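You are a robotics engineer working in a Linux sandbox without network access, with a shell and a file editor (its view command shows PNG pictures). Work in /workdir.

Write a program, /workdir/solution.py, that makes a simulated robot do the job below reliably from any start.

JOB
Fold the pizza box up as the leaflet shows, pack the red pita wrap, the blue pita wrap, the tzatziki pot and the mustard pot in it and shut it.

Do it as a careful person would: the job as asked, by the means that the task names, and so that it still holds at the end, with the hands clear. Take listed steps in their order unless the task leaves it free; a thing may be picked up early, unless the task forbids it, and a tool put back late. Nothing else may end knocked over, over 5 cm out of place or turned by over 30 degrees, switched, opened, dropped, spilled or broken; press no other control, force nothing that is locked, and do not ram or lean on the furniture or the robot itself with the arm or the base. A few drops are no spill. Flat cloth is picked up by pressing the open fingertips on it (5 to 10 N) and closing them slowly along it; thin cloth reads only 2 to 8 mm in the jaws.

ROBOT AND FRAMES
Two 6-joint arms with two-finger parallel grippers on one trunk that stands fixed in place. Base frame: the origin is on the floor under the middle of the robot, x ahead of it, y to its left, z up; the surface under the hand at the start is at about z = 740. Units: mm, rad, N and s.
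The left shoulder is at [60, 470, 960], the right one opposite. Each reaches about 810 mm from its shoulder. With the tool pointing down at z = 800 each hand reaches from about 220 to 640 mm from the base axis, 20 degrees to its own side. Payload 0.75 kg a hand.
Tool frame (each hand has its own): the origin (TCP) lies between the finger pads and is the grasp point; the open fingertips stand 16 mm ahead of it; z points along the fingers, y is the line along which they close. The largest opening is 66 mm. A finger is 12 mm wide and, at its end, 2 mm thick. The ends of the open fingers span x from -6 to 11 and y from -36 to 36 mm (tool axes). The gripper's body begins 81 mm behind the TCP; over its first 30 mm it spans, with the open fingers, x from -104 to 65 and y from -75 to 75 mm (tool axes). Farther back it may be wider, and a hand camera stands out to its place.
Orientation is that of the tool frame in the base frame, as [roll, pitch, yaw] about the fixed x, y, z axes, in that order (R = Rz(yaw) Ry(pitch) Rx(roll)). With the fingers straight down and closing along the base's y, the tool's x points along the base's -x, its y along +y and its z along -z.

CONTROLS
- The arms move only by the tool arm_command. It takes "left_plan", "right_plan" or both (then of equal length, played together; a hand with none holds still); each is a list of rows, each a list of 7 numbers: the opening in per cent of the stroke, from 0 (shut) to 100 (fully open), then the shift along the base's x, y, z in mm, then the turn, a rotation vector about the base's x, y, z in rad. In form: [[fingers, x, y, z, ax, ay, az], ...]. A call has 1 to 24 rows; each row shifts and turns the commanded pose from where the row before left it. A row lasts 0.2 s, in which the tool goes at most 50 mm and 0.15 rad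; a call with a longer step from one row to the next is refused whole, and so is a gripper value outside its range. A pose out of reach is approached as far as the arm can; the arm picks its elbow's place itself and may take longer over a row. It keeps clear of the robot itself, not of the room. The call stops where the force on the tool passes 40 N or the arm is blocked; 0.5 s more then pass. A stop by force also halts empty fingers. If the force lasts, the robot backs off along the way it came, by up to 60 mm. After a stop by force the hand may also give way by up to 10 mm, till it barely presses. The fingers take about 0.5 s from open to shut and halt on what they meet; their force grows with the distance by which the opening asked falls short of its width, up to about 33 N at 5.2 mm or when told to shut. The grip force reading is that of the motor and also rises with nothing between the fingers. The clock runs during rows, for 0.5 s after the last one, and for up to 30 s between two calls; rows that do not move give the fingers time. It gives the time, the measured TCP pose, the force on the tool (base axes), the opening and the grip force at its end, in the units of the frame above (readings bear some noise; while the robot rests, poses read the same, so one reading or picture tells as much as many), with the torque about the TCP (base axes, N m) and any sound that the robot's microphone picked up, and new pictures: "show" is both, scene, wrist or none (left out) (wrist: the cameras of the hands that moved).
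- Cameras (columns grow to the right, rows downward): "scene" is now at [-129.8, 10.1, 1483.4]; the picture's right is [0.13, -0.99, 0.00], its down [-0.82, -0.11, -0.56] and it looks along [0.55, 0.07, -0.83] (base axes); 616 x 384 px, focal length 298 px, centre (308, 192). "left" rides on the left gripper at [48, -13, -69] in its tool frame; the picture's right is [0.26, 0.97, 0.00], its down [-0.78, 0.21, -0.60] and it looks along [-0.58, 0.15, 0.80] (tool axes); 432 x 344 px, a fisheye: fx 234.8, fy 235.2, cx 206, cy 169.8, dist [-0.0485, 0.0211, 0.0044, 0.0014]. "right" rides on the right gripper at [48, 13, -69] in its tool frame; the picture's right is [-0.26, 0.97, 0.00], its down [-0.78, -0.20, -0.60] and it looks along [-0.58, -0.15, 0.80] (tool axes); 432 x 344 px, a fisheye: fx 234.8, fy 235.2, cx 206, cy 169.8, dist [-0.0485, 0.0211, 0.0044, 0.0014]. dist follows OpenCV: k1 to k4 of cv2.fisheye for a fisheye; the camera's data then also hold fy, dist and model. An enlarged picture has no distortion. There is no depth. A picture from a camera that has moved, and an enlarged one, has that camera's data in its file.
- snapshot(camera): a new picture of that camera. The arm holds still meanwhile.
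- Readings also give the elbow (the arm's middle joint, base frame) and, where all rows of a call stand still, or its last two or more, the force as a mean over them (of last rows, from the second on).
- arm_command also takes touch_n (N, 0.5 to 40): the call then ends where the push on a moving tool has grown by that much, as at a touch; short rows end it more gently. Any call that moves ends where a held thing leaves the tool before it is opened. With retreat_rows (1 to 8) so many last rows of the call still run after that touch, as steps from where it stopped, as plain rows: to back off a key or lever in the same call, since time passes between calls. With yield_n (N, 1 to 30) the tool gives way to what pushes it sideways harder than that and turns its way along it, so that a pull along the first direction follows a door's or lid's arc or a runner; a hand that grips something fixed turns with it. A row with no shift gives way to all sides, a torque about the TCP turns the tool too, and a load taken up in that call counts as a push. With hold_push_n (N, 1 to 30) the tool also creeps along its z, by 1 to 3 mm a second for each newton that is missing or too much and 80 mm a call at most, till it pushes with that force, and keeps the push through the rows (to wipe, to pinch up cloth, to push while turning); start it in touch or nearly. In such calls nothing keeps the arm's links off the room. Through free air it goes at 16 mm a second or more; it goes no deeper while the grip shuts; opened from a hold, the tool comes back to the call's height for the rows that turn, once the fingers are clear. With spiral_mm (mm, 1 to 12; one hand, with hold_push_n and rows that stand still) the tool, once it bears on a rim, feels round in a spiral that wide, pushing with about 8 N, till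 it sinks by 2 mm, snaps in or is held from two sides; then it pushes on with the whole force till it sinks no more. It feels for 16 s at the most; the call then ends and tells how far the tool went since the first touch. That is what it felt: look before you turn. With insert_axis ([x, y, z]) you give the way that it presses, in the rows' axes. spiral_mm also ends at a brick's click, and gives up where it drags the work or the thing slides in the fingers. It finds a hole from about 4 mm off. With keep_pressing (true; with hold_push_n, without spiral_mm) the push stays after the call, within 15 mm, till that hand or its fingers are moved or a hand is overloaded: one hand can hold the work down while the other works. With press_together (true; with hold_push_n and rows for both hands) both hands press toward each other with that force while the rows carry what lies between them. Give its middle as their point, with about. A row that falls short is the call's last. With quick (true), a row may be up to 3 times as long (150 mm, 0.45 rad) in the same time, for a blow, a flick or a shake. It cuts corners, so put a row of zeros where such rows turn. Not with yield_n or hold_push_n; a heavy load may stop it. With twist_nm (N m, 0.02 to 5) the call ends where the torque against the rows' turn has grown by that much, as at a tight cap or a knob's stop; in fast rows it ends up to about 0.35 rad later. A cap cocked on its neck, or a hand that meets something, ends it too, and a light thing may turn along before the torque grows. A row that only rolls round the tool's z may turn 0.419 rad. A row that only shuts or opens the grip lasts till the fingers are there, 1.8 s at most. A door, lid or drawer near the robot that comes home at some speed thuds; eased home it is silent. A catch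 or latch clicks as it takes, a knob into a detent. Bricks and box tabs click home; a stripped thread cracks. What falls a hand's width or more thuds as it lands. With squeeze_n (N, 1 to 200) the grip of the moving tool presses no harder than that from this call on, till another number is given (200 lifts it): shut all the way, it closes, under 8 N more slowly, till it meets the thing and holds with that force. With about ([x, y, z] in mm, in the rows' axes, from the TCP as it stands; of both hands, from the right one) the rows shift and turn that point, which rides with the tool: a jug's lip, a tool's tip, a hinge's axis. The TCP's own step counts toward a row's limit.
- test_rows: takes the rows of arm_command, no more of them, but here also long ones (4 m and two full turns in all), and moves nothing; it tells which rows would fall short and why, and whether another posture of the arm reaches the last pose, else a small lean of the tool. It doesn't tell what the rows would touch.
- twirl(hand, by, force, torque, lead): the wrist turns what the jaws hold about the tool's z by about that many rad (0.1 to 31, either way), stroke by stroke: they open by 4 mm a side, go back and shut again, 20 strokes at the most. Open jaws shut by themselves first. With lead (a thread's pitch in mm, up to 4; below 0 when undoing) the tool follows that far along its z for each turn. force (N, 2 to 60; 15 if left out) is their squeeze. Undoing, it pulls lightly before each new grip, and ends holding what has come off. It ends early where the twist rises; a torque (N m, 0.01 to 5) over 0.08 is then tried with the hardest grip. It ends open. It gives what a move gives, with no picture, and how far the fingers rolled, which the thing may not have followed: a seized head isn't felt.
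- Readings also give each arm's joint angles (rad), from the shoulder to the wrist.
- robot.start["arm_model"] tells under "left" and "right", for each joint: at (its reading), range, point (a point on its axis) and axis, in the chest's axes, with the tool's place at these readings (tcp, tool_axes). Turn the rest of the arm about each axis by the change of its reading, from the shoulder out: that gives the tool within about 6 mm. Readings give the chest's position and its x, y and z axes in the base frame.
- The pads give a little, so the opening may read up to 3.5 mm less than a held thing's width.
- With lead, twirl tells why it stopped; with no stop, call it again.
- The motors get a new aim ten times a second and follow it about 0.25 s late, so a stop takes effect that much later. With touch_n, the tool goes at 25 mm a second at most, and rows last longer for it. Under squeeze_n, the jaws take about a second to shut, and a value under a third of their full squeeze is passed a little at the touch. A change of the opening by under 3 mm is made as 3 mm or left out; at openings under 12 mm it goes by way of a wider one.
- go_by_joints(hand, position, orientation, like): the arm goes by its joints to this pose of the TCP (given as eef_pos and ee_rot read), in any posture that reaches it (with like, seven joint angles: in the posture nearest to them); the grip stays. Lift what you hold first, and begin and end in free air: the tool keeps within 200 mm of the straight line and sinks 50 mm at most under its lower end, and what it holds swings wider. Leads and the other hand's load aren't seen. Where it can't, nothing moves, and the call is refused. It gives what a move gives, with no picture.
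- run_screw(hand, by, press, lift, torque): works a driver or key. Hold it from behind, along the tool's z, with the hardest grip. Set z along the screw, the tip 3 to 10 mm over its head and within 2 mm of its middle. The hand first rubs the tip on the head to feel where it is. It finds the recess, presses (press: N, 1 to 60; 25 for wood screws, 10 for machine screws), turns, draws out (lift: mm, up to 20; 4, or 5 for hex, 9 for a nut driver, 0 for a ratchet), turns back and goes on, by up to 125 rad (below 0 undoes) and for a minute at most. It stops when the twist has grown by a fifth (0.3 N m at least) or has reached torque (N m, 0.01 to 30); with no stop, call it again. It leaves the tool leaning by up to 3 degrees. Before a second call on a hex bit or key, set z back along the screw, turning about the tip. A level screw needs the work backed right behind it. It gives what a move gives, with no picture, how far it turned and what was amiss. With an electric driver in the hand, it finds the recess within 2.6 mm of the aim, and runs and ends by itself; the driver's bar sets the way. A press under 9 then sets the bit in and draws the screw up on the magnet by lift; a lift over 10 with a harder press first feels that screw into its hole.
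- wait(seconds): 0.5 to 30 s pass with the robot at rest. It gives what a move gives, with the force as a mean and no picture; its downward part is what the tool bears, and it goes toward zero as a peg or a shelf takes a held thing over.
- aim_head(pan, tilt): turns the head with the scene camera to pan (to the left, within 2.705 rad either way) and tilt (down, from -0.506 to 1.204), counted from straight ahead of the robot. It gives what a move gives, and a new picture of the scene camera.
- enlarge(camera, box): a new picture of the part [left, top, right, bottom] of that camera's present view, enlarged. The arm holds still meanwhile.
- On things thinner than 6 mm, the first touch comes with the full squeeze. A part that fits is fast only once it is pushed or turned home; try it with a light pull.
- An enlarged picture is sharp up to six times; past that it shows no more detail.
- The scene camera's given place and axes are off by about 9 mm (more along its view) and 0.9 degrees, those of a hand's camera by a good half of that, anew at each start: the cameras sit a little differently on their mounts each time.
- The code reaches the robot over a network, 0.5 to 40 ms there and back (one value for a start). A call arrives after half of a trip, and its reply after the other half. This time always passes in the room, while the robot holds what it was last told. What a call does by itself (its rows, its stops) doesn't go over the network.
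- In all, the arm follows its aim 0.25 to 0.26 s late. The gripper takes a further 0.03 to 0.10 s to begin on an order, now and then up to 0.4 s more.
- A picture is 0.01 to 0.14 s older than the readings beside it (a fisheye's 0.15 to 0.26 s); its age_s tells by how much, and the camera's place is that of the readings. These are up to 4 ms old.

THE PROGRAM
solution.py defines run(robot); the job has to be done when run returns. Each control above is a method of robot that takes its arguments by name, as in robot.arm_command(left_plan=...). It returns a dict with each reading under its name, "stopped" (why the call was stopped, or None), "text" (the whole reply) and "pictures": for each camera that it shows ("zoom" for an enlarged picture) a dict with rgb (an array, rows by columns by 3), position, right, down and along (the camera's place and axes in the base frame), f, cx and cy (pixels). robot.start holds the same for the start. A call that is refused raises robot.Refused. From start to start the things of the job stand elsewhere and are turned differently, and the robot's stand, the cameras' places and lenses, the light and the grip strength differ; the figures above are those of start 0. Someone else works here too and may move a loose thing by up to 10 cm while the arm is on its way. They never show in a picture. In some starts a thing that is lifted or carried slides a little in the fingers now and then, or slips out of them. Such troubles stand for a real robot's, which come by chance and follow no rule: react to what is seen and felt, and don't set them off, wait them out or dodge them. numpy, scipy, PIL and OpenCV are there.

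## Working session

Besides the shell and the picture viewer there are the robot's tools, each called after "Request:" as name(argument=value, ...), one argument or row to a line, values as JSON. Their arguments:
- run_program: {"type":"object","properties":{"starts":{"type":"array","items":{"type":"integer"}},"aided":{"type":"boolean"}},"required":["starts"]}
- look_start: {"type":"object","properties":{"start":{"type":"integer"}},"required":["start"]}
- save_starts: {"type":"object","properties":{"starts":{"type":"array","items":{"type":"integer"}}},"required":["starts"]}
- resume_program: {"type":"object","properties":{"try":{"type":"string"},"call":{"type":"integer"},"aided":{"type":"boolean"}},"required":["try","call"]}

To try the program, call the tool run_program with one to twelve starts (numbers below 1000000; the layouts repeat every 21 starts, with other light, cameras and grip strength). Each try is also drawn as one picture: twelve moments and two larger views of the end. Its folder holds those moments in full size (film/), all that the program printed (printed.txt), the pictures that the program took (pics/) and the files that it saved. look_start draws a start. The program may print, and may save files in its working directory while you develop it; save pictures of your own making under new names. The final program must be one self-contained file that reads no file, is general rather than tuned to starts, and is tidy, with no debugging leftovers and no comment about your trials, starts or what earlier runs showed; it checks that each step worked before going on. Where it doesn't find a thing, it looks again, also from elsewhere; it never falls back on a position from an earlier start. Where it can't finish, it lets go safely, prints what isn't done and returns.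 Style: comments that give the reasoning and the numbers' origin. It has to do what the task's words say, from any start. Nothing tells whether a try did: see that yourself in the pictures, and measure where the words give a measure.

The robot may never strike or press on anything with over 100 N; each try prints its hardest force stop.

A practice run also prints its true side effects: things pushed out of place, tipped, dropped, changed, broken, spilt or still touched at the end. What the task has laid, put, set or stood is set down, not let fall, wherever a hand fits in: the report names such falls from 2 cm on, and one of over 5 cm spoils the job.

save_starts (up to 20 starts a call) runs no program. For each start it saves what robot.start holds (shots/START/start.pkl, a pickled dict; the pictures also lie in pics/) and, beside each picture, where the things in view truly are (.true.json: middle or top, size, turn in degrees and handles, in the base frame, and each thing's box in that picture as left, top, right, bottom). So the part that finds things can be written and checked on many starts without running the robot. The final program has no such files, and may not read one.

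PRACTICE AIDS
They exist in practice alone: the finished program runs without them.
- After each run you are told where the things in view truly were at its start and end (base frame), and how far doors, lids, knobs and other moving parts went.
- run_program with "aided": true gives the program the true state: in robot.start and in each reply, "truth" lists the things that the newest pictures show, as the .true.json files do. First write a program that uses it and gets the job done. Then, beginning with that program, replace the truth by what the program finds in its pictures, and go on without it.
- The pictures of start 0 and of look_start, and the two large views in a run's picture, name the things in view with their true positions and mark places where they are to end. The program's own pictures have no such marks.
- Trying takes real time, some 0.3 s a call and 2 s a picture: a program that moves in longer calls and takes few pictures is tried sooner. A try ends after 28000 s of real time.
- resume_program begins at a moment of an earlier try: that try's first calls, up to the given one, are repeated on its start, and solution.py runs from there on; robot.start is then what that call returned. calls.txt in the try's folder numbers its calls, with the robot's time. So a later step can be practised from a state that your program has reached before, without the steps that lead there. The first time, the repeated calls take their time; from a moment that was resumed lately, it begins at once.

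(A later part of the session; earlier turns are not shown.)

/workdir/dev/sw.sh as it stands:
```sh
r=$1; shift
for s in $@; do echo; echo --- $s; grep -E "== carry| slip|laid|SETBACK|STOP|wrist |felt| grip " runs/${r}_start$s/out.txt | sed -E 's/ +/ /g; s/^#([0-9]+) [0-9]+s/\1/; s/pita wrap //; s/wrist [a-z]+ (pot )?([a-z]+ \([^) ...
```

View /workdir/runs/093_start121/film.png

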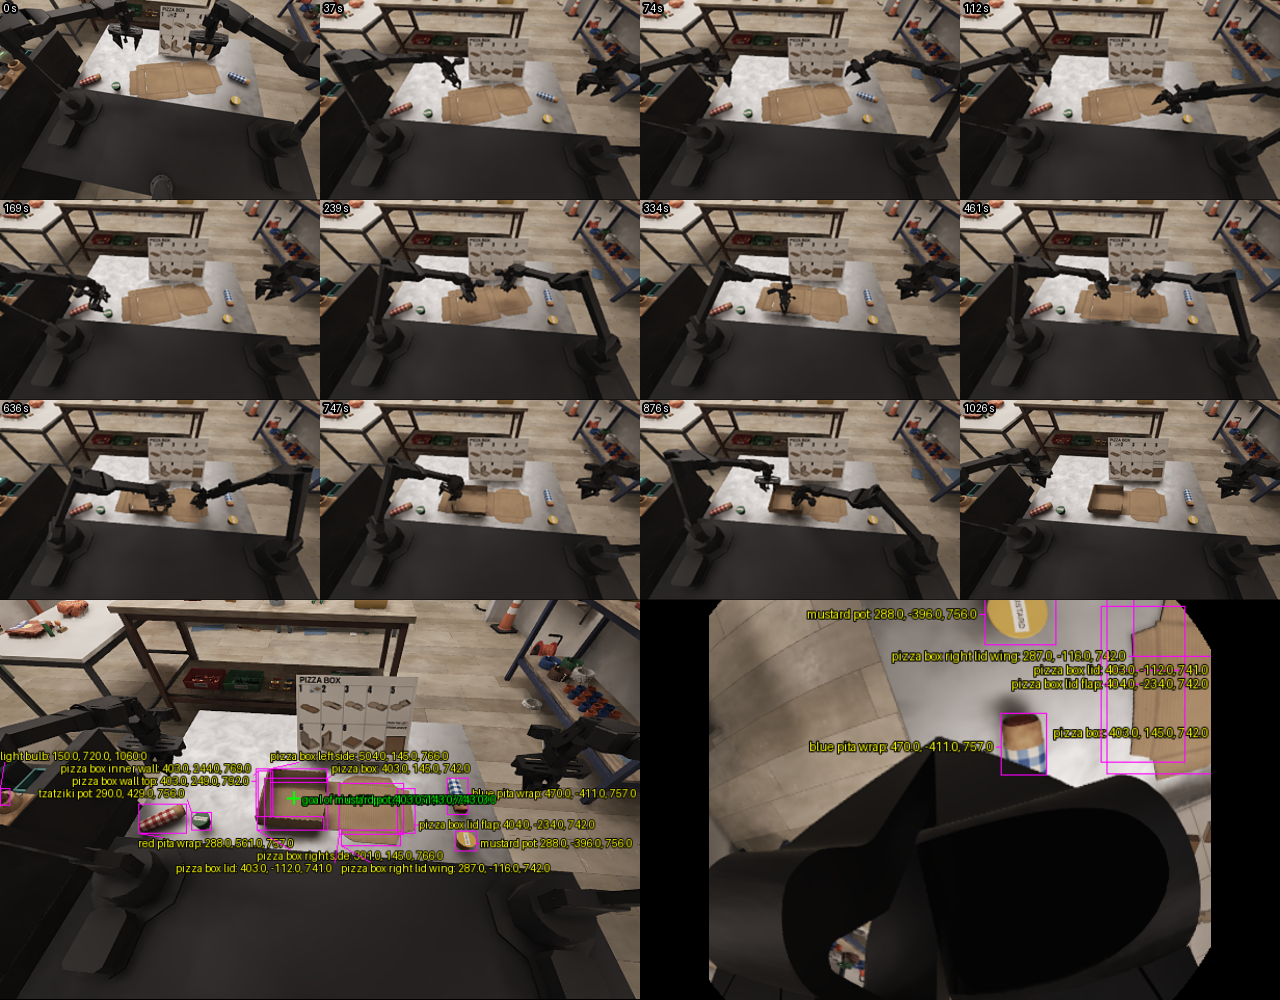

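```bash
cd /workdir; ls runs/093_start121/; sed -n 1,3p runs/093_start121/calls.txt | cut -c1-300; grep -c . runs/093_start121/calls.txt; grep -i "click\|heard" runs/093_start121/calls.txt | head -5 | cut -c1-200; for r in 085 084 083 082; do grep -H -E "HEARD|rubbed|press \[|shut [0-9]" runs/${r}_start*/out.txt 2>/dev/null | sed -E 's/runs\///; s/\/out.txt:/ /; s/ +/ /g; s/ [0-9]+s / /' | cut -c1-150; done | awk '{k=$1; $1=""; a[k]=a[k] " |" $0} END{for(k in a) print k, a[k]}' | sort | sed -E "s/HEARD[^|]*click[^|]*click[^|]*/CLICK2 /g; s/HEARD[^|]*click[^|]*/CLICK /g; s/(Fwall|Nside|Fside|NFear|FFear|NBear|FBear|Bwall)=[0-9]+ ?//g" | cut -c1-330 | head -24
```

```text
calls.txt
film
film.png
pics
printed.txt
solution.py
1 3.0 s arm_command
2 4.1 s aim_head
3 4.2 s enlarge
566
083_start63  | #469 shut 19.7 [ 0.7 98.8 20.4] Iwall=62 Wtop=97 | #476 rubbed 22.7 [ 1.5 98.2 12.7] [ 0.6 -5.3 21.8] Iwall=64 Wtop=96 | #505 shut 20.2 [ 3.8 98.6 19.7] Iwall=63 Wtop=96 | #512 rubbed 23.0 [ 4.3 98.3 12.3] [ 0.9 -5.7 21.4] Iwall=64 Wtop=95 | #541 shut 20.2 [ 0.8 97.8 18.9] Iwall=65 Wtop=95 | #548 rubbed 22.1 [-0. 
083_start64  | #437 shut 19.2 [ 1.8 98.9 19.9] Iwall=64 Wtop=96 | #444 rubbed 21.6 [ 1.7 98.7 13.2] [-0.9 -5.9 22.2] Iwall=67 Wtop=94 | #473 shut 19.2 [-0. 98.9 19.6] Iwall=67 Wtop=94 | #480 rubbed 21.2 [ 0.5 98.5 12.9] [-1. -3.6 20.3] Iwall=71 Wtop=90 | #509 shut 17.2 [ 4.6 99.1 19.6] Iwall=79 Wtop=85 | #516 rubbed 18.4 [ 4.8 9
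083_start65  | #426 shut 18.3 [ 4.1 97.7 22. ] Iwall=63 Wtop=96 | #433 rubbed 21.6 [ 4.9 97. 13.5] [ 3.4 -6.7 21.2] Iwall=66 Wtop=94 | #461 shut 17.8 [ 3.2 97.4 20.5] Iwall=72 Wtop=90 | #468 rubbed 19.6 [ 4. 97. 12.5] [ 1. -6.8 18.2] Iwall=78 Wtop=86 | #496 shut 16.6 [ 1.2 97.9 19.7] Iwall=81 Wtop=84 | #503 rubbed 18.2 [ 1.8 97.
083_start69  | #468 shut 18.6 [ 2.1 97.6 20.7] Iwall=64 Wtop=96 | #475 rubbed 21.7 [ 2.1 97.3 13. ] [ 1. -6.8 20.9] Iwall=67 Wtop=94 | #504 shut 17.9 [ 0.5 97.4 18.9] Iwall=74 Wtop=89 | #511 rubbed 19.8 [ 1.1 97.4 10.8] [ 0.8 -4.8 18.6] Iwall=80 Wtop=85 | #539 shut 15.2 [ 0.8 98.8 18.8] Iwall=90 Wtop=78 | #546 rubbed 16.0 [ -1.9
083_start70  | #438 shut 18.9 [ 1.4 100.2 20.1] Iwall=64 Wtop=96 | #445 rubbed 21.0 [ 2.2 99.4 14.2] [ 0.8 -4.1 23.4] Iwall=66 Wtop=94 | #474 shut 18.3 [ 4.1 99.5 19.9] Iwall=69 Wtop=92 | #481 rubbed 19.6 [ 4.1 99.3 15.2] [-2.3 -3.6 22.3] Iwall=73 Wtop=90 | #510 shut 17.9 [ 3.6 100. 20.7] Iwall=71 Wtop=91 | #517 rubbed 19.2 [ 3.
083_start71  | #448 shut 19.6 [ 1. 98.9 20.8] Iwall=62 Wtop=97 | #455 rubbed 22.4 [ 2.5 98. 13.3] [ 0.7 -4.9 22.6] Iwall=64 Wtop=96 | #484 shut 19.6 [ 3.4 98.3 20.1] Iwall=63 Wtop=96 | #491 rubbed 21.8 [ 3.8 98. 14.2] [-4.7 -2.1 23.6] Iwall=65 Wtop=95 | #520 shut 19.6 [ 3. 98.4 20.5] Iwall=64 Wtop=96 | #527 rubbed 21.6 [ 3.7 97.
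083_start73  | #439 shut 18.7 [ 0.9 99.1 19.5] Iwall=69 Wtop=92 | #446 rubbed 20.3 [ 0.7 99.7 13.9] [-0.1 -4. 24.1] Iwall=75 Wtop=88 | #474 shut 16.8 [ 7.4 99.1 21. ] Iwall=79 Wtop=85 | #481 rubbed 17.6 [ 7.7 99.1 15.9] [-0.4 -4.8 21.2] Iwall=84 Wtop=82 | #509 shut 16.0 [ 0.9 99.9 18.5] Iwall=87 Wtop=80 | #516 rubbed 16.8 [ 0.4 
083_start74  | #463 shut 19.0 [ 2.6 99.2 22. ] Iwall=64 Wtop=96 | #470 rubbed 22.6 [ 3.4 98.4 12. ] [ 0.8 -6.3 18.7] Iwall=67 Wtop=94 | #499 shut 18.7 [ 5.4 99.3 19.2] Iwall=72 Wtop=90 | #506 rubbed 20.2 [ 5.8 98.5 10.3] [ 5.2 -7.9 16.3] Iwall=80 Wtop=84 | #535 shut 15.4 [ 0.5 99.6 18.7] Iwall=90 Wtop=78 | #541 CLICK2 | #542 rub
083_start77  | #524 shut 20.4 [ 1.1 98.9 19.5] Iwall=63 Wtop=96 | #531 rubbed 22.7 [ 1.8 98.7 12.5] [-0.2 -5.2 21.1] Iwall=66 Wtop=94 | #560 shut 20.2 [ 1.1 98.3 19.1] Iwall=66 Wtop=94 | #567 rubbed 22.3 [ 2.5 98.1 12.1] [-0.5 -6.5 22.5] Iwall=69 Wtop=92 | #596 shut 19.7 [ 0.1 99. 19.2] Iwall=67 Wtop=93 | #603 rubbed 21.4 [ 1.3 
083_start78  | #409 shut 20.2 [ 0.4 94.9 20.5] Iwall=60 Wtop=97 | #416 rubbed 22.1 [ 0.8 95.2 14.2] [ 0. -6.2 25.7] Iwall=64 Wtop=96 | #445 shut 18.5 [ 1.4 95.7 19.3] Iwall=73 Wtop=90 | #452 rubbed 19.5 [ 0.6 96.4 12.1] [-1.5 -6.2 20.3] Iwall=80 Wtop=85 | #481 shut 17.0 [ 3.4 96.3 18.9] Iwall=81 Wtop=84 | #488 rubbed 18.3 [ 3.4 
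083_start79  | #409 shut 18.8 [ 1.7 99.9 20.7] Iwall=64 Wtop=96 | #416 rubbed 21.2 [ 2.5 99. 13.2] [ 1. -4.7 22.5] Iwall=66 Wtop=94 | #444 shut 18.0 [ 1. 99.3 19.5] Iwall=71 Wtop=91 | #451 rubbed 20.0 [ 1.3 98.5 11.9] [ 1.6 -2.9 20.5] Iwall=76 Wtop=87 | #479 shut 16.4 [ 3. 100.4 19.7] Iwall=82 Wtop=83 | #486 rubbed 18.0 [ 3.1 10
083_start82  | #496 shut 19.9 [ 2.1 98.3 20.9] Iwall=64 Wtop=96 | #503 rubbed 21.7 [ 2.3 98. 15.3] [-0.8 -5.2 24.9] Iwall=67 Wtop=94 | #532 shut 19.0 [ 3. 97.7 21.4] Iwall=68 Wtop=92 | #539 rubbed 20.3 [ 3.5 97.8 15. ] [ 1. -6.9 21.9] Iwall=75 Wtop=88 | #568 shut 18.1 [ 3.6 98. 21.2] Iwall=74 Wtop=88 | #575 rubbed 18.8 [ 4.3 98.
084_start79  | #411 shut 8.4 [ 4.1 104.5 13.4] Iwall=109 Wtop=71 | #417 CLICK2 | #418 rubbed 8.4 [ 2.1 105. 9.9] [-0.9 -0.5 19. ] Iwall=100 Wtop=80 | #431 press [ -1.6 103.5 50. ] Iwall=89 Wtop=90 
085_start100  | #412 shut 9.5 [ 2.9 103.4 13.2] Iwall=108 Wtop=70 | #418 CLICK2 | #419 rubbed 8.9 [ 2.1 104.6 7.1] [ 2.3 -1.4 14.1] Iwall=100 Wtop=80 | #432 press [ 0.5 103.1 49.6] Iwall=90 Wtop=89 
085_start103  | #419 shut 8.2 [ 0.5 104.6 8.7] Iwall=109 Wtop=71 | #425 CLICK2 | #426 rubbed 9.0 [ -2.5 104.6 4.1] [ 3.6 -5.1 11.3] Iwall=99 Wtop=81 | #439 press [ -1.1 102.6 52.4] Iwall=90 Wtop=90 
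085_start84  | #512 shut 8.3 [ 0.1 105.8 10.5] Iwall=110 Wtop=70 | #518 CLICK2 | #519 rubbed 9.0 [ -2.7 106.1 2.6] [ 2.9 -3. 11.3] Iwall=98 Wtop=82 | #532 press [ 1. 102.6 51.9] Iwall=90 Wtop=90 
085_start85  | #444 shut 8.3 [ 2.4 103.8 11.9] Iwall=110 Wtop=71 | #450 CLICK2 | #451 rubbed 8.5 [ 0.8 104. 12.9] [-6. 0.6 24.3] Iwall=100 Wtop=81 | #464 press [ 0.3 102.9 51.3] Iwall=90 Wtop=90 
085_start87  | #402 shut 8.3 [ 2.3 103.3 10.8] Iwall=110 Wtop=70 | #409 rubbed 9.9 [ 1.2 103.2 5.9] [ 2.6 -5.1 15. ] Iwall=109 Wtop=70 | #439 shut 8.5 [ 1.8 102.5 16. ] Iwall=109 Wtop=71 | #445 CLICK2 | #446 rubbed 8.6 [ 1.3 102.6 9.5] [ 0.2 -1.8 20.9] Iwall=100 Wtop=80 | #459 press [ 0.6 103.5 52. ] Iwall=90 Wtop=89 
085_start91  | #435 shut 9.2 [ 4.8 103. 14. ] Iwall=109 Wtop=70 | #441 CLICK2 | #442 rubbed 8.8 [ 3.7 104. 11.2] [-0.1 -2.6 20.5] Iwall=99 Wtop=81 | #455 press [ -0.4 103.3 49.3] Iwall=89 Wtop=90 
085_start92  | #413 shut 18.3 [ 2.7 99.2 11.3] Iwall=84 Wtop=82 | #419 CLICK2 | #420 rubbed 8.8 [ 2.2 104.1 7.8] [ 1.6 -0.5 16.2] Iwall=99 Wtop=81 | #433 press [ -0. 104. 50.6] Iwall=90 Wtop=89 
085_start94  | #435 shut 8.4 [ 0.4 102.4 11.2] Iwall=110 Wtop=70 | #441 CLICK2 | #442 rubbed 9.1 [ -2. 103.1 3.5] [ 0.8 -3.3 11.5] Iwall=100 Wtop=80 | #455 press [ -0.2 102. 52.4] Iwall=91 Wtop=88 
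085_start97  | #442 shut 8.4 [ 0. 100.6 10.4] Iwall=109 Wtop=71 | #448 CLICK2 | #449 rubbed 8.7 [ -1.6 101.7 6.4] [ 1.9 -5.3 15.2] Iwall=100 Wtop=80 | #462 press [ -1.4 103.4 51.9] Iwall=92 Wtop=87 
085_start98  | #545 shut 8.2 [ 1.1 103.8 10.9] Iwall=110 Wtop=71 | #551 CLICK2 | #552 rubbed 8.8 [ 0.2 104.2 8.7] [-0.3 -2.7 20.1] Iwall=99 Wtop=81 | #565 press [ 0.2 103.6 52. ] Iwall=89 Wtop=90 
085_start99  | #433 shut 8.3 [ 5.2 101.6 13.5] Iwall=109 Wtop=71 | #439 CLICK2 | #440 rubbed 8.6 [ 2.4 101.8 9. ] [-1.3 -2.8 17. ] Iwall=100 Wtop=80 | #453 press [ 0. 101.8 51.5] Iwall=91 Wtop=89 
```

View /workdir/runs/093_start116/film.png

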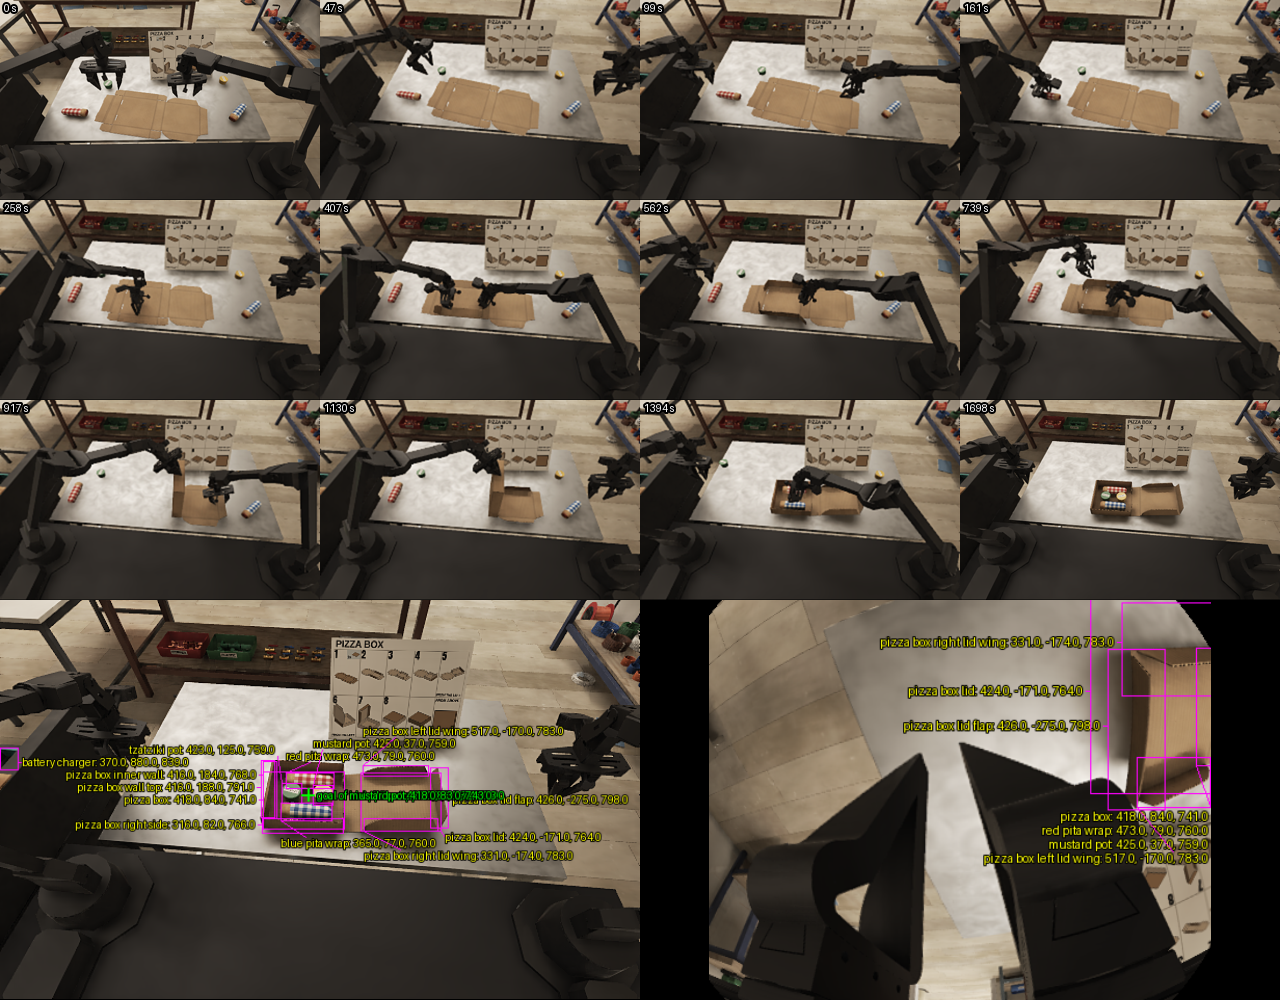

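```bash
cd /workdir; sed -n '/def lower_tray/,/def shut/p' src/g_fold.py; sed -n '/def tipped/,/def grip_wall/p' src/e_bench.py; bash dev/mk.sh
```

```text
    def lower_tray(self):
        """Let the tray down again, with the lid pinned so that it cannot fall."""
        def on_lid(tilt, force=0, angle=0):
            R = leaning((0.3, 0.95), tilt)
            p = 0, -106.5 - 95 * np.cos(rad(angle)), on_card(R) + 95 * np.sin(rad(angle))
            return self.aim(p, R, 0, -UP * force)

        arms = self.arms
        if self.tipped():
            self.reach(right=lambda: on_lid(35, angle=5))
            arms.go('right', on_lid(35), on_lid(35, 15), step=6)
            arms.go('left', *(self.on_front(angle, 3) for angle in range(90, -1, -5)), self.on_front(0, off=15), step=8)
            self.held_at = None
            self.fix({'tray': 0})
            self.expect({'back wall': 25, 'lid': -2}, 3)
            note(arms, f'lowered {peek(self, "")}')  #D
            # The lid rises after the fingers, and its flap would catch a leaning hand.
            arms.go('right', *(on_lid(tilt, 6) for tilt in range(35, -1, -5)),
                    *(on_lid(0, 0, angle) for angle in range(0, 50, 5)), step=5)
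        arms.park(*SIDE, height=self.tallest() + 45)
        try:
            self.read('back wall', low=0, high=70)
        except Setback:
            self.rock_down()
            self.read('back wall', low=0, high=70)

    def rock_down(self):
        """With its back wall set at over 30 degrees, the box can rest on its lid with the tray in the
        air. A fingertip on the front wall rocks it back onto its floor."""
        def on_top(tipped, off=0):
            R, t = placed('floor', {'tray': tipped})
            return self.aim(R @ vec(0, 105, 52) + t + UP * off, tool((1, 0)))

        try:
            self.state.update({'tray': 33, 'back wall': 0})
            self.read('tray', low=15, high=45)
            start = self.angle('tray')
            self.reach(self.tallest() + 45, left=lambda: on_top(start, 12))
            self.arms.go('left', *map(on_top, np.linspace(start, 2, 8)), step=4)
            note(self.arms, f'rocked {self.arms.lag("left")} {peek(self, "")}')  #D
        finally:
            self.fix({'tray': 0})
            self.expect({'back wall': 30})
        self.withdraw('left')

    def on_lid(self, swing, force=0, off=0):
        """The right fingertips on the outside of the lid, far enough from its end to leave the left
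        hand room. The swing is the back wall's angle plus the lid's: 180 degrees when shut."""
        angles = {'back wall': min(swing, 90), 'lid': max(swing - 90, 0)}
        spot = 0, np.interp(swing, (60, 100), (-348, -320))
        return self.on('lid', angles, spot, leaning((0.3, 0.95), 45), force, off=off)

    def swing_lid(self, start, end, force=2, step=5):
        self.arms.go('right', *(self.on_lid(swing, force) for swing in [*np.arange(start, end, 4), end]), step=step)
        note(self.arms, f'lid {end} {self.arms.lag("right")} {peek(self, "")}')  #D

    def before_flap(self, y, z):
        """The shut left fingers, leaning so that the side of their wedge is an upright face, and
        30 mm off the middle to miss the right hand's camera."""
        return self.aim((30, y, z), tool((0, 1), (0, -1), 25))

    def tuck_flap(self):
        """Carry the flap's edge in along its arc, over the front wall, and lower it behind that. The
        fingertip ends 5 mm above the wall and 7 mm inside it."""
        arms, arc = self.arms, ((135, 100), (131, 86), (124, 74), (114, 64), (102, 58), (91, 57))
        arms.cross({'left': self.before_flap(160, 104)}, 70)
        arms.go('left', self.before_flap(144, 104), step=4)
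        arms.trim('left')
        arms.go('left', *(self.before_flap(y, z) for y, z in arc), step=4)
        note(arms, f'tuck {arms.lag("left")} {peek(self, "")}')  #D
        arms.move({'left': [self.before_flap(y, 57) for y in (91, 91, 91, 93, 96)],
                   'right': [self.on_lid(swing, 3) for swing in (162, 165, 168, 170, 172)]}, step=3)
        note(arms, f'tucked {arms.lag("left")} {arms.lag("right")} {peek(self, "")}')  #D
        arms.go('left', self.before_flap(110, 62), self.before_flap(170, 90), step=10)
        arms.park('left')

    def raise_lid(self):
        """Swing the lid up for the first time, while the left hand holds the tray by its front wall.
        The lid's crease is fresh and stiff, so the back wall stands up before it gives."""
        def behind_lid():
            aim = self.on_lid(start, off=15)
            return aim._replace(p=aim.p - box_frame(self.state)[0] @ EY * 40)

        arms, start = self.arms, self.angle('back wall') + self.angle('lid')
        self.settle_tray()
        self.grip_wall()
        self.reach(self.tallest() + 45, right=behind_lid)
        arms.go('right', self.on_lid(start, off=15), step=8)
        self.swing_lid(start, 120, 1, 10)
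        # The hand leaves low and outwards, since the flap now hangs over it.
        arms.go('left', *[self.on_wall(30)] * 3, self.on_wall(30, 38), self.before_flap(160, 70),
                step=10, squeeze_n=200)
        self.swing_lid(120, 159)

    def regain_lid(self):
        """Take up a lid that has sprung back. Both creases now give alike, and a back wall that lags
        sets the wings down on the ears; so the push starts just above it and slides out later."""
        def at(share, spot=-176, force=2, off=0):
            angles = dict(zip(('back wall', 'lid'), start + share * (vec(90, 69) - start)))
            return self.on('lid', angles, (0, spot), leaning((0.3, 0.95), 58 - 13 * share), force, off=off)

        start = values(self.state, ('back wall', 'lid'))
        self.reach(self.tallest() + 45, right=lambda: at(0, force=0, off=25))
        self.arms.go('right', *(at(share) for share in np.linspace(0, 1, 8)), step=3)
        note(self.arms, f'regained {self.arms.lag("right")} {peek(self, "")}')  #D
        self.arms.go('right', at(1, -320), step=6)
        note(self.arms, f'slid {self.arms.lag("right")} {peek(self, "")}')  #D

    def shut(self):
    def tipped(self):
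        """Whether the tray stands on its back wall."""
        return self.angle('tray') > 45

    def tallest(self):
        return max(face[1][:, 2].max() for face in faces(self.state, UP).values()) - TABLE

    def reach(self, height=130, **goals):
        """Bring hands down to goals on the box, each given as a function. A loose box may be moved
        while they are on their way, so it is looked at again before they come down."""
        first = {hand: goal() for hand, goal in goals.items()}
        self.arms.cross(first, height)
        if self.held_at is None:
            self.watch.look()
            if any(norm(goal().p - first[hand].p) > 15 for hand, goal in goals.items()):
                raise Setback('the box was moved')
        self.arms.descend({hand: goal() for hand, goal in goals.items()})

    def hold(self, spot, flipped=False):
        """Pin the box down with the right fingertips, leaning out of the left hand's way."""
        if self.held_at == spot:
            return
        self.let_go()
        R = leaning((0.3, 0.95), 32) @ turn(UP, 180) if flipped else leaning((0.3, 0.95), 35)
        self.reach(right=lambda: self.aim((*spot, 12), R))
        # 24 N is as hard as it can press without the joints' friction tripping the 40 N stop.
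        self.arms.go('right', *(self.aim((*spot, on_card(R)), R, 0, -UP * force) for force in (0, 24, 24)), step=6)
        self.held_at = spot
        self.watch.look()

    def let_go(self):
        if self.held_at not in (None, 'left'):
            self.held_at = None
            self.arms.lift('right', 30)

    def errand(self, spot, place):
        """How far, and which way, a spot of the box has to go for the box to lie square at a place."""
        R, origin = box_frame(self.state)
        return vec(place.x, place.y, TABLE) + spot - origin - R @ spot

    def off_place(self, place):
        return max(norm(self.errand(EY * y, place)) for y in place.ends)

    def drag(self, place):
        """Slide the box to a place, a fingertip on its floor and one on its lid. The pads grip the
        card little better than the card grips the table and so slip, which the camera makes up for."""
        arms, spots = self.arms, {'left': [(0, 30), (0, -20)], 'right': [(30, -250), (0, -320), (70, -220)]}

        def at(spot, R, dz):
            return self.aim((*spot, on_card(R) + dz), box_frame(self.state)[0].T @ R)

        def ease(hand, spot, R):
            low, way = at(spot, R, 0).p, self.errand(vec(*spot, 0), place)
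            free = min(min(slack(hand, p, R), surroundings(p, R)[0] / 100)
                       for p in (low, low + 120 * UP, low + 1.25 * way, low + way + 120 * UP))
            # A finger that leans into its way digs in.
            return min(free, 0.12) - 0.15 * max(R[:, 2] @ unit(way), 0) + 0.1 * -R[2, 2]

        tools = {hand: [leaning((ahead, -0.8 * SIDE[hand]), tilt) for tilt in (0, 10, 20, 30) for ahead in (0.6, 0)]
                 for hand in SIDE}
        touch = {hand: max(product(spots[hand], tools[hand]), key=lambda entry: ease(hand, *entry)) for hand in SIDE}
        self.reach(left=lambda: at(*touch['left'], 10), right=lambda: at(*touch['right'], 10))
        arms.move({hand: [at(*touch[hand], -1), Aim(push=-11 * UP), Aim()] for hand in SIDE}, step=4)
        for hand in SIDE:
            arms.aim[hand] = arms.aim[hand]._replace(p=arms.pose(hand)[0])
        note(arms, 'drag', *[(self.where(h), touch[h][1][:, 2]) for h in SIDE])  #D
        for _ in range(9):
            ways = {hand: self.errand(self.where(hand) * (1, 1, 0), place) for hand in SIDE}
            longest = max(map(norm, ways.values()))
            share = 45 / max(longest, 45)
            if longest < 5 or any(slack(hand, arms.aim[hand].p + share * way, arms.aim[hand].R) < -0.05
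                                  or norm(self.where(hand)[:2] - touch[hand][0]) > 40 for hand, way in ways.items()):
                break
            # Short legs keep the tips near their arcs while the box turns. Each also pushes
            # along its way with what the table's friction takes.
            arms.move({hand: [Aim(push=6 * way / longest - 11 * UP), Aim(arms.aim[hand].p + share * way), Aim()]
                       for hand, way in ways.items()}, step=7)
            note(arms, ' leg', *[(ways[h][:2], arms.lag(h), vec(arms.reply[h + '_wrist_force'])) for h in SIDE])  #D
            self.state.update(zip(('x', 'y', 'yaw'), (1 - 0.8 * share) * values(self.state, ('x', 'y', 'yaw'))
                                  + 0.8 * share * vec(place.x, place.y, 0)))
            self.watch.look()
        arms.move({hand: [Aim(arms.pose(hand)[0] + UP * dz, push=NO_PUSH) for dz in (2, 30)] for hand in SIDE}, step=12)
        arms.park(*SIDE)
        self.watch.look()

    def on_wall(self, gap, rise=0):
        """The left fingers either side of the folded tray's front wall."""
        return self.aim((0, 103.2, 38 + rise), tool((0, 1)), gap, point=np.zeros(3))

    def grip_wall(self):
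```

Request:
run_program(
  starts=[116,121],
  aided=true,
)

```text
start 116: the program ran to its end; ended at 1436 s after 850 calls; force stops 0; side effects: none; picture: runs/094_start116/film.png
truly, at the start (base frame, mm): pizza box middle [415.0, 114.0, 741.0], turned 170.0 degrees; red pita wrap middle [405.0, 453.0, 757.0], turned 175.0 degrees; pizza box inside top [414.0, 112.0, 743.0], turned 170.0 degrees; blue pita wrap middle [395.0, -460.0, 757.0], turned 44.0 degrees; tzatziki pot middle [618.0, 305.0, 756.0], turned -23.0 degrees; mustard pot middle [651.0, -441.0, 756.0], turned 7.0 degrees; pizza box lid middle [371.0, -139.0, 741.0], turned to 0.0 degrees (shut 90.0, open 0.0); pizza box right lid wing middle [256.0, -123.0, 741.0], turned to 0.0 degrees (shut 90.0, open 0.0); pizza box back wall middle [393.0, -15.0, 741.0], turned to -0.0 degrees (shut 90.0, open 0.0); pizza box lid flap middle [351.0, -259.0, 741.0], turned to 0.0 degrees (shut 90.0, open 0.0); pizza box right back ear middle [268.0, 7.0, 741.0], turned to 0.0 degrees (shut 90.0, open 0.0); pizza box left lid wing middle [485.0, -162.0, 741.0], turned to 0.0 degrees (shut 90.0, open 0.0); pizza box left back ear middle [517.0, -36.0, 741.0], turned to 0.0 degrees (shut 90.0, open 0.0); pizza box right side middle [290.0, 135.0, 741.0], turned to 0.0 degrees (shut 90.0, open 0.0); pizza box right front ear middle [313.0, 266.0, 741.0], turned to -0.0 degrees (shut 90.0, open 0.0); pizza box front wall middle [437.0, 244.0, 741.0], turned to -0.0 degrees (shut 90.0, open 0.0)
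truly, at the end (base frame, mm): pizza box middle [416.0, 86.0, 741.0], turned 179.0 degrees; red pita wrap middle [470.0, 82.0, 760.0], turned 0.0 degrees; blue pita wrap middle [363.0, 83.0, 760.0], turned -1.0 degrees; tzatziki pot middle [419.0, 124.0, 759.0], turned -77.0 degrees; mustard pot middle [423.0, 34.0, 759.0], turned -78.0 degrees; pizza box wall top middle [418.0, 190.0, 791.0], turned to 86.9 degrees (shut 90.0, open 0.0); pizza box front wall middle [418.0, 193.0, 766.0], turned to 89.4 degrees (shut 90.0, open 0.0); pizza box inner wall middle [418.0, 186.0, 767.0], turned to 92.2 degrees (shut 90.0, open 0.0); pizza box lid flap middle [418.0, 181.0, 764.0], turned to 85.5 degrees (shut 90.0, open 0.0); battery charger middle [370.0, 880.0, 839.0], turned -180.0 degrees
truly, parts that move: pizza box lid turns from 90 (shut) to 0 (open) degrees: 0 at the start, -1.8 to 94.2 on the way, 94.2 at the end; pizza box right lid wing turns from 90 (shut) to 0 (open) degrees: 0 at the start, 0 to 172 on the way, 102.2 at the end; pizza box back wall turns from 90 (shut) to 0 (open) degrees: -0 at the start, -0.1 to 90.9 on the way, 87.6 at the end; pizza box lid flap turns from 90 (shut) to 0 (open) degrees: 0 at the start, 0 to 124.4 on the way, 85.5 at the end; pizza box right back ear turns from 90 (shut) to 0 (open) degrees: 0 at the start, -75.4 to 145.7 on the way, 89.5 at the end; pizza box left lid wing turns from 90 (shut) to 0 (open) degrees: 0 at the start, 0 to 172 on the way, 102 at the end; pizza box left back ear turns from 90 (shut) to 0 (open) degrees: 0 at the start, -78.9 to 150.5 on the way, 89.5 at the end; pizza box right side turns from 90 (shut) to 0 (open) degrees: 0 at the start, 0 to 159.9 on the way, 89.6 at the end

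start 121: the program ran to its end; ended at 1679 s after 988 calls; force stops 0; side effects: none; picture: runs/094_start121/film.png
truly, at the start (base frame, mm): pizza box middle [381.0, 103.0, 741.0], turned -164.0 degrees; red pita wrap middle [288.0, 561.0, 757.0], turned -142.0 degrees; pizza box inside top [381.0, 101.0, 743.0], turned -164.0 degrees; blue pita wrap middle [472.0, -403.0, 757.0], turned 158.0 degrees; tzatziki pot middle [270.0, 373.0, 756.0], turned -76.0 degrees; mustard pot middle [293.0, -365.0, 756.0], turned -3.0 degrees; pizza box wall top middle [337.0, 256.0, 741.0], turned to 0.0 degrees (shut 90.0, open 0.0); pizza box inner wall middle [329.0, 282.0, 741.0], turned to 0.0 degrees (shut 90.0, open 0.0); pizza box front wall middle [344.0, 229.0, 741.0], turned to -0.0 degrees (shut 90.0, open 0.0); pizza box left front ear middle [465.0, 265.0, 741.0], turned to -0.0 degrees (shut 90.0, open 0.0); pizza box right back ear middle [296.0, -58.0, 741.0], turned to 0.0 degrees (shut 90.0, open 0.0); pizza box right lid wing middle [342.0, -180.0, 741.0], turned to 0.0 degrees (shut 90.0, open 0.0); pizza box back wall middle [418.0, -23.0, 741.0], turned to -0.0 degrees (shut 90.0, open 0.0); pizza box right front ear middle [223.0, 195.0, 741.0], turned to -0.0 degrees (shut 90.0, open 0.0); pizza box lid middle [453.0, -144.0, 741.0], turned to 0.0 degrees (shut 90.0, open 0.0); pizza box left side middle [502.0, 138.0, 741.0], turned to 0.0 degrees (shut 90.0, open 0.0)
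truly, at the end (base frame, mm): pizza box middle [419.0, 100.0, 741.0], turned 178.0 degrees; red pita wrap middle [473.0, 101.0, 760.0], turned -1.0 degrees; blue pita wrap middle [364.0, 100.0, 760.0], turned -2.0 degrees; tzatziki pot middle [421.0, 143.0, 759.0], turned 55.0 degrees; mustard pot middle [421.0, 50.0, 759.0], turned 77.0 degrees; light bulb middle [150.0, 720.0, 1060.0], turned 90.0 degrees; pizza box wall top middle [422.0, 204.0, 791.0], turned to 88.1 degrees (shut 90.0, open 0.0); pizza box front wall middle [423.0, 207.0, 766.0], turned to 89.4 degrees (shut 90.0, open 0.0); pizza box inner wall middle [422.0, 200.0, 767.0], turned to 91.0 degrees (shut 90.0, open 0.0); pizza box lid flap middle [422.0, 195.0, 764.0], turned to 86.1 degrees (shut 90.0, open 0.0); pizza box right side middle [317.0, 104.0, 766.0], turned to 89.5 degrees (shut 90.0, open 0.0); pizza box right lid wing middle [325.0, 100.0, 768.0], turned to 102.0 degrees (shut 90.0, open 0.0); pizza box lid middle [418.0, 94.0, 787.0], turned to 93.8 degrees (shut 90.0, open 0.0)
truly, parts that move: pizza box wall top turns from 90 (shut) to 0 (open) degrees: 0 at the start, -0.2 to 97.3 on the way, 88.1 at the end; pizza box inner wall turns from 90 (shut) to 0 (open) degrees: 0 at the start, -0.3 to 109.5 on the way, 91 at the end; pizza box front wall turns from 90 (shut) to 0 (open) degrees: -0 at the start, -0.3 to 90.6 on the way, 89.4 at the end; pizza box left front ear turns from 90 (shut) to 0 (open) degrees: -0 at the start, -78.9 to 136.5 on the way, 89.6 at the end; pizza box right back ear turns from 90 (shut) to 0 (open) degrees: 0 at the start, -74.2 to 147.1 on the way, 90.1 at the end; pizza box right lid wing turns from 90 (shut) to 0 (open) degrees: 0 at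 the start, 0 to 172 on the way, 102 at the end; pizza box back wall turns from 90 (shut) to 0 (open) degrees: -0 at the start, -0.3 to 91.5 on the way, 88.1 at the end; pizza box right front ear turns from 90 (shut) to 0 (open) degrees: -0 at the start, -74.2 to 129.8 on the way, 89.6 at the end
pack the blue pita wrap: the blue pita wrap has slipped in the fingers
pack the blue pita wrap: the blue pita wrap has slipped in the fingers
```

```bash
cd /workdir; for s in 116 121; do echo --- $s; grep -E "survey|HEARD|rubbed|press \[|shut [0-9]|pinched|wall grip|lid 1[0-9]+ |SETBACK|STOP| slip " runs/094_start$s/out.txt | sed -E 's/ +/ /g; s/(Fwall|Nside|Fside|NFear|FFear|NBear|FBear)=[0-9]+ ?//g; s/survey \[[^]]*\]/survey/' | cut -c1-150; grep -A12 "== latch" runs/094_start$s/out.txt | grep look | head -3 | cut -c1-150;  grep -A8 "== shut" runs/094_start$s/out.txt | grep look | head -4 | cut -c1-150; done; awk '$1>=820 && $1<=875' runs/093_start116/calls.txt | tr '\n' ';' | sed 's/ s arm_command//g' | cut -c1-900; ls runs/093_start116/pics | tail -62 | grep png | tr '\n' ' '
```

```text
--- 116
#95 137s survey [-0.5 -0.3 0.3 1.9 1.2 0.3] [ 1.4 0. 0.1 -4.3 1.3 -0.5]
#112 159s slip [-3.6 1.7] in=[-0.2 -4.9 2.4] tilt=0 z=[740.0, 774.0]
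#114 161s slip [ 0.1 -0.2] in=[ 0.2 -4.4 2.1] tilt=0 z=[777.0, 811.0]
#116 165s slip [-0.7 6.3] in=[-2.6 1.4 5.1] tilt=1 z=[777.0, 812.0]
#121 170s slip [0.2 4.7] in=[-2.7 1.8 5.7] tilt=1 z=[767.0, 802.0]
#507 848s shut 8.4 [ 0.1 102.9 8.6] Iwall=110 Wtop=70 
#512 855s pinched 8.6 12.3 [ -3.1 103.3 18.5] Iwall=110 Wtop=70 
#514 858s rubbed 8.7 [ -1.1 103.1 4.4] [ 4.6 -5.1 13.1] Iwall=104 Wtop=76 
#526 883s HEARD click, click
#527 883s press [ 1. 103.2 51.9] Iwall=90 Wtop=89 
#709 1213s slip [-4. 11.1] in=[-8.5 2.1 3.2] tilt=0 z=[740.0, 774.0]
#711 1214s slip [ 1.3 -6.7] in=[-9.2 1.8 2.9] tilt=0 z=[776.0, 811.0]
#713 1218s slip [-0.5 -6.2] in=[-1.5 6.6 1.9] tilt=1 z=[812.0, 847.0]
#719 1223s slip [ 0. -5.6] in=[-1.9 6.5 1.8] tilt=1 z=[773.0, 810.0]
#739 1247s slip [-12.9 6.3] in=[-3. 5.4 -0.2] tilt=0 z=[740.0, 774.0]
#741 1248s slip [ 0.6 -0.2] in=[-2.3 5.7 0.2] tilt=0 z=[778.0, 812.0]
#743 1253s slip [0.6 1.1] in=[1.7 6. 3.5] tilt=0 z=[811.0, 846.0]
#749 1258s slip [0.1 0.7] in=[0.6 5.8 4.2] tilt=1 z=[773.0, 808.0]
#818 1356s wall grip 8.6
#827 1377s lid 120 [-1.2 1.7 0.8] Iwall=92 Lflap=72 Wtop=88 lid=29 Fwing=102 Nwing=102 
#831 1388s lid 159 [0. 1.7 4. ] Iwall=92 Lflap=72 Wtop=87 lid=70 Fwing=102 Nwing=102 
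#841 1405s lid 179 [-1.2 0.7 1.1] Iwall=92 Lflap=87 Wtop=87 lid=93 Fwing=102 Nwing=102 
#523 878s  look [407.2 147.   -1. ] q=0.91 [-2.8 -1.  -1. ] Wtop=90/76 Iwall=90/103
#530 890s  look [406.6 147.3  -0.9] q=0.92 [-3.4 -0.7 -0.9]
#532 891s  look [406.5 147.4  -0.9] q=0.90 [-3.5 -0.6 -0.9]
#811 1346s  look! [413.4  84.6  -1.3] q=0.91 [-2.6 -1.4 -0.3] Bwall=21 lid=1/-2
#812 1346s  look [413.3  84.5  -1.4] q=0.91 [-2.7 -1.5 -0.4]
#814 1349s  look [413.2  84.4  -1.4] q=0.94 [-2.8 -1.6 -0.4]
#819 1356s  look [412.9  84.4  -1.4] q=0.91 [-3.1 -1.6 -0.4]
--- 121
#92 124s survey [ 0.9 0.3 -0.1 -3.2 0.1 2.5] [-0.5 -0.4 0.1 1.7 -0.3 -0.6]
#110 147s slip [-11.3 6.6] in=[0.1 1.1 2.7] tilt=0 z=[740.0, 774.0]
#112 149s slip [ 0.3 -0.5] in=[0.1 0.4 3. ] tilt=0 z=[776.0, 811.0]
#114 152s slip [ 0.2 -0.2] in=[-0.3 -1.6 3.1] tilt=0 z=[779.0, 814.0]
#119 156s slip [-0. -0.1] in=[ 0.1 -1.3 3.2] tilt=0 z=[770.0, 805.0]
#541 902s STOP stopped in row 3 (left hand): the held thing left the tool; the commanded pose is now the measured one
#543 904s shut 8.3 [ 1.9 103.9 10.9] Iwall=110 Wtop=71 
#548 911s pinched 9.0 11.7 [ 0.8 104.2 20.4] Iwall=102 Wtop=78 
#549 914s HEARD click, click
#550 914s rubbed 8.6 [ 1.7 104.1 4. ] [ 5.2 -4.2 11.3] Iwall=100 Wtop=81 
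#563 939s press [ -0.3 102.8 50.8] Iwall=90 Wtop=89 
#806 1380s slip [-3.6 -1.1] in=[ 1.9 1.1 -1.7] tilt=0 z=[740.0, 774.0]
#808 1382s slip [ 0.1 -0.3] in=[ 2.4 0.9 -1.2] tilt=0 z=[778.0, 812.0]
#811 1392s slip [-0.1 1.3] in=[-2.7 0.4 -1.1] tilt=1 z=[813.0, 849.0]
#817 1397s slip [0.3 1.3] in=[-2.8 0.4 -0.8] tilt=1 z=[776.0, 812.0]
#836 1423s slip [2. 1.6] in=[5.6 1.7 6.1] tilt=0 z=[740.0, 774.0]
#838 1424s slip [-7. -6.7] in=[5.7 1.6 5.9] tilt=1 z=[776.0, 812.0]
#838 1424s SETBACK pack the blue pita wrap the blue pita wrap has slipped in the fingers
#840 1426s slip [-6.4 -5.9] in=[5.3 1.9 5.8] tilt=1 z=[777.0, 813.0]
#858 1456s slip [1.8 0.9] in=[4.3 1.1 6.1] tilt=0 z=[740.0, 774.0]
#860 1458s slip [-7.6 -6.3] in=[4.7 2. 6.5] tilt=1 z=[775.0, 812.0]
#860 1458s SETBACK pack the blue pita wrap the blue pita wrap has slipped in the fingers
#862 1460s slip [-0.6 0.4] in=[5. 1.3 5.9] tilt=1 z=[775.0, 813.0]
#880 1490s slip [2.4 1.8] in=[6. 1.9 6.3] tilt=0 z=[740.0, 774.0]
#882 1492s slip [-8.3 -7.3] in=[6.2 1.8 6. ] tilt=1 z=[774.0, 811.0]
#884 1497s slip [-0.7 1.1] in=[8.3 0.4 5.7] tilt=4 z=[803.0, 841.0]
#890 1502s slip [-0.6 1.4] in=[9.1 1.1 5.3] tilt=4 z=[769.0, 807.0]
#957 1600s wall grip 8.6
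#965 1620s lid 120 [-0. 3.3 -0.2] Iwall=91 Wtop=89 Lflap=73 Nwing=102 lid=29 Fwing=100
#969 1630s lid 159 [-0.1 2.8 2.4] Iwall=91 Wtop=88 Lflap=73 Nwing=102 lid=70 Fwing=100
#979 1648s lid 179 [-2.1 2.4 1.2] Iwall=91 Wtop=88 Lflap=87 Nwing=102 lid=93 Fwing=100
#559 934s  look [406.2 149.5  -0.3] q=0.87 [ 3.2  3.5 -0.3] Wtop=90/80
#566 946s  look [405.5 150.   -0.3] q=0.85 [ 3.5  4.  -0.3]
#568 947s  look [405.5 150.1  -0.3] q=0.82 [ 3.5  4.1 -0.3]
#950 1590s  look! [419.3  95.7  -2.7] q=0.84 [ 3.3  3.7 -0.7] Bwall=26 lid=3/-2
#951 1590s  look [419.4  95.8  -2.8] q=0.83 [ 3.4  3.8 -0.8]
#953 1593s  look [420.   96.1  -1.9] q=0.86 [4.  4.1 0.1]
#958 1600s  look [419.3  95.9  -1.8] q=0.88 [3.3 2.9 0.2]
820 1456.5 s enlarge;821 1457.4;822 1458.7;823 1460.1;824 1461.6;825 1464.0;826 1467.8;827 1467.8 s enlarge;828 1468.0 s enlarge;829 1468.0 s enlarge;830 1468.2 s enlarge;831 1468.5 s enlarge;832 1471.2;833 1471.3 s enlarge;834 1472.7;835 1474.1;836 1475.8;837 1478.2;838 1478.2 s enlarge;839 1482.7;840 1484.4;841 1485.8;842 1486.6;843 1490.0;844 1492.2;845 1496.9;846 1497.0 s enlarge;847 1497.4 s enlarge;848 1500.0;849 1500.1 s enlarge;850 1501.6;851 1502.9;852 1504.7;853 1507.0;854 1507.1 s enlarge;855 1511.5;856 1513.3;857 1514.6;858 1515.5;859 1518.3;860 1520.4;861 1525.2;862 1525.2 s enlarge;863 1525.7 s enlarge;864 1528.4;865 1528.4 s enlarge;866 1529.8;867 1531.2;868 1533.0;869 1535.3;870 1535.4 s enlarge;871 1539.8;872 1541.6;873 1543.0;874 1543.8;875 1546.8;
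890_zoom.png 891_zoom.png 892_zoom.png 893_zoom.png 894_zoom.png 896_zoom.png 901_zoom.png 909_zoom.png 910_zoom.png 912_zoom.png 917_zoom.png 925_zoom.png 926_zoom.png 928_zoom.png 933_zoom.png 942_zoom.png 943_zoom.png 945_zoom.png 950_zoom.png 958_zoom.png 959_zoom.png 961_zoom.png 966_zoom.png 974_zoom.png 975_zoom.png 977_zoom.png 982_zoom.png 990_zoom.png 991_zoom.png 993_zoom.png 998_zoom.png 
```

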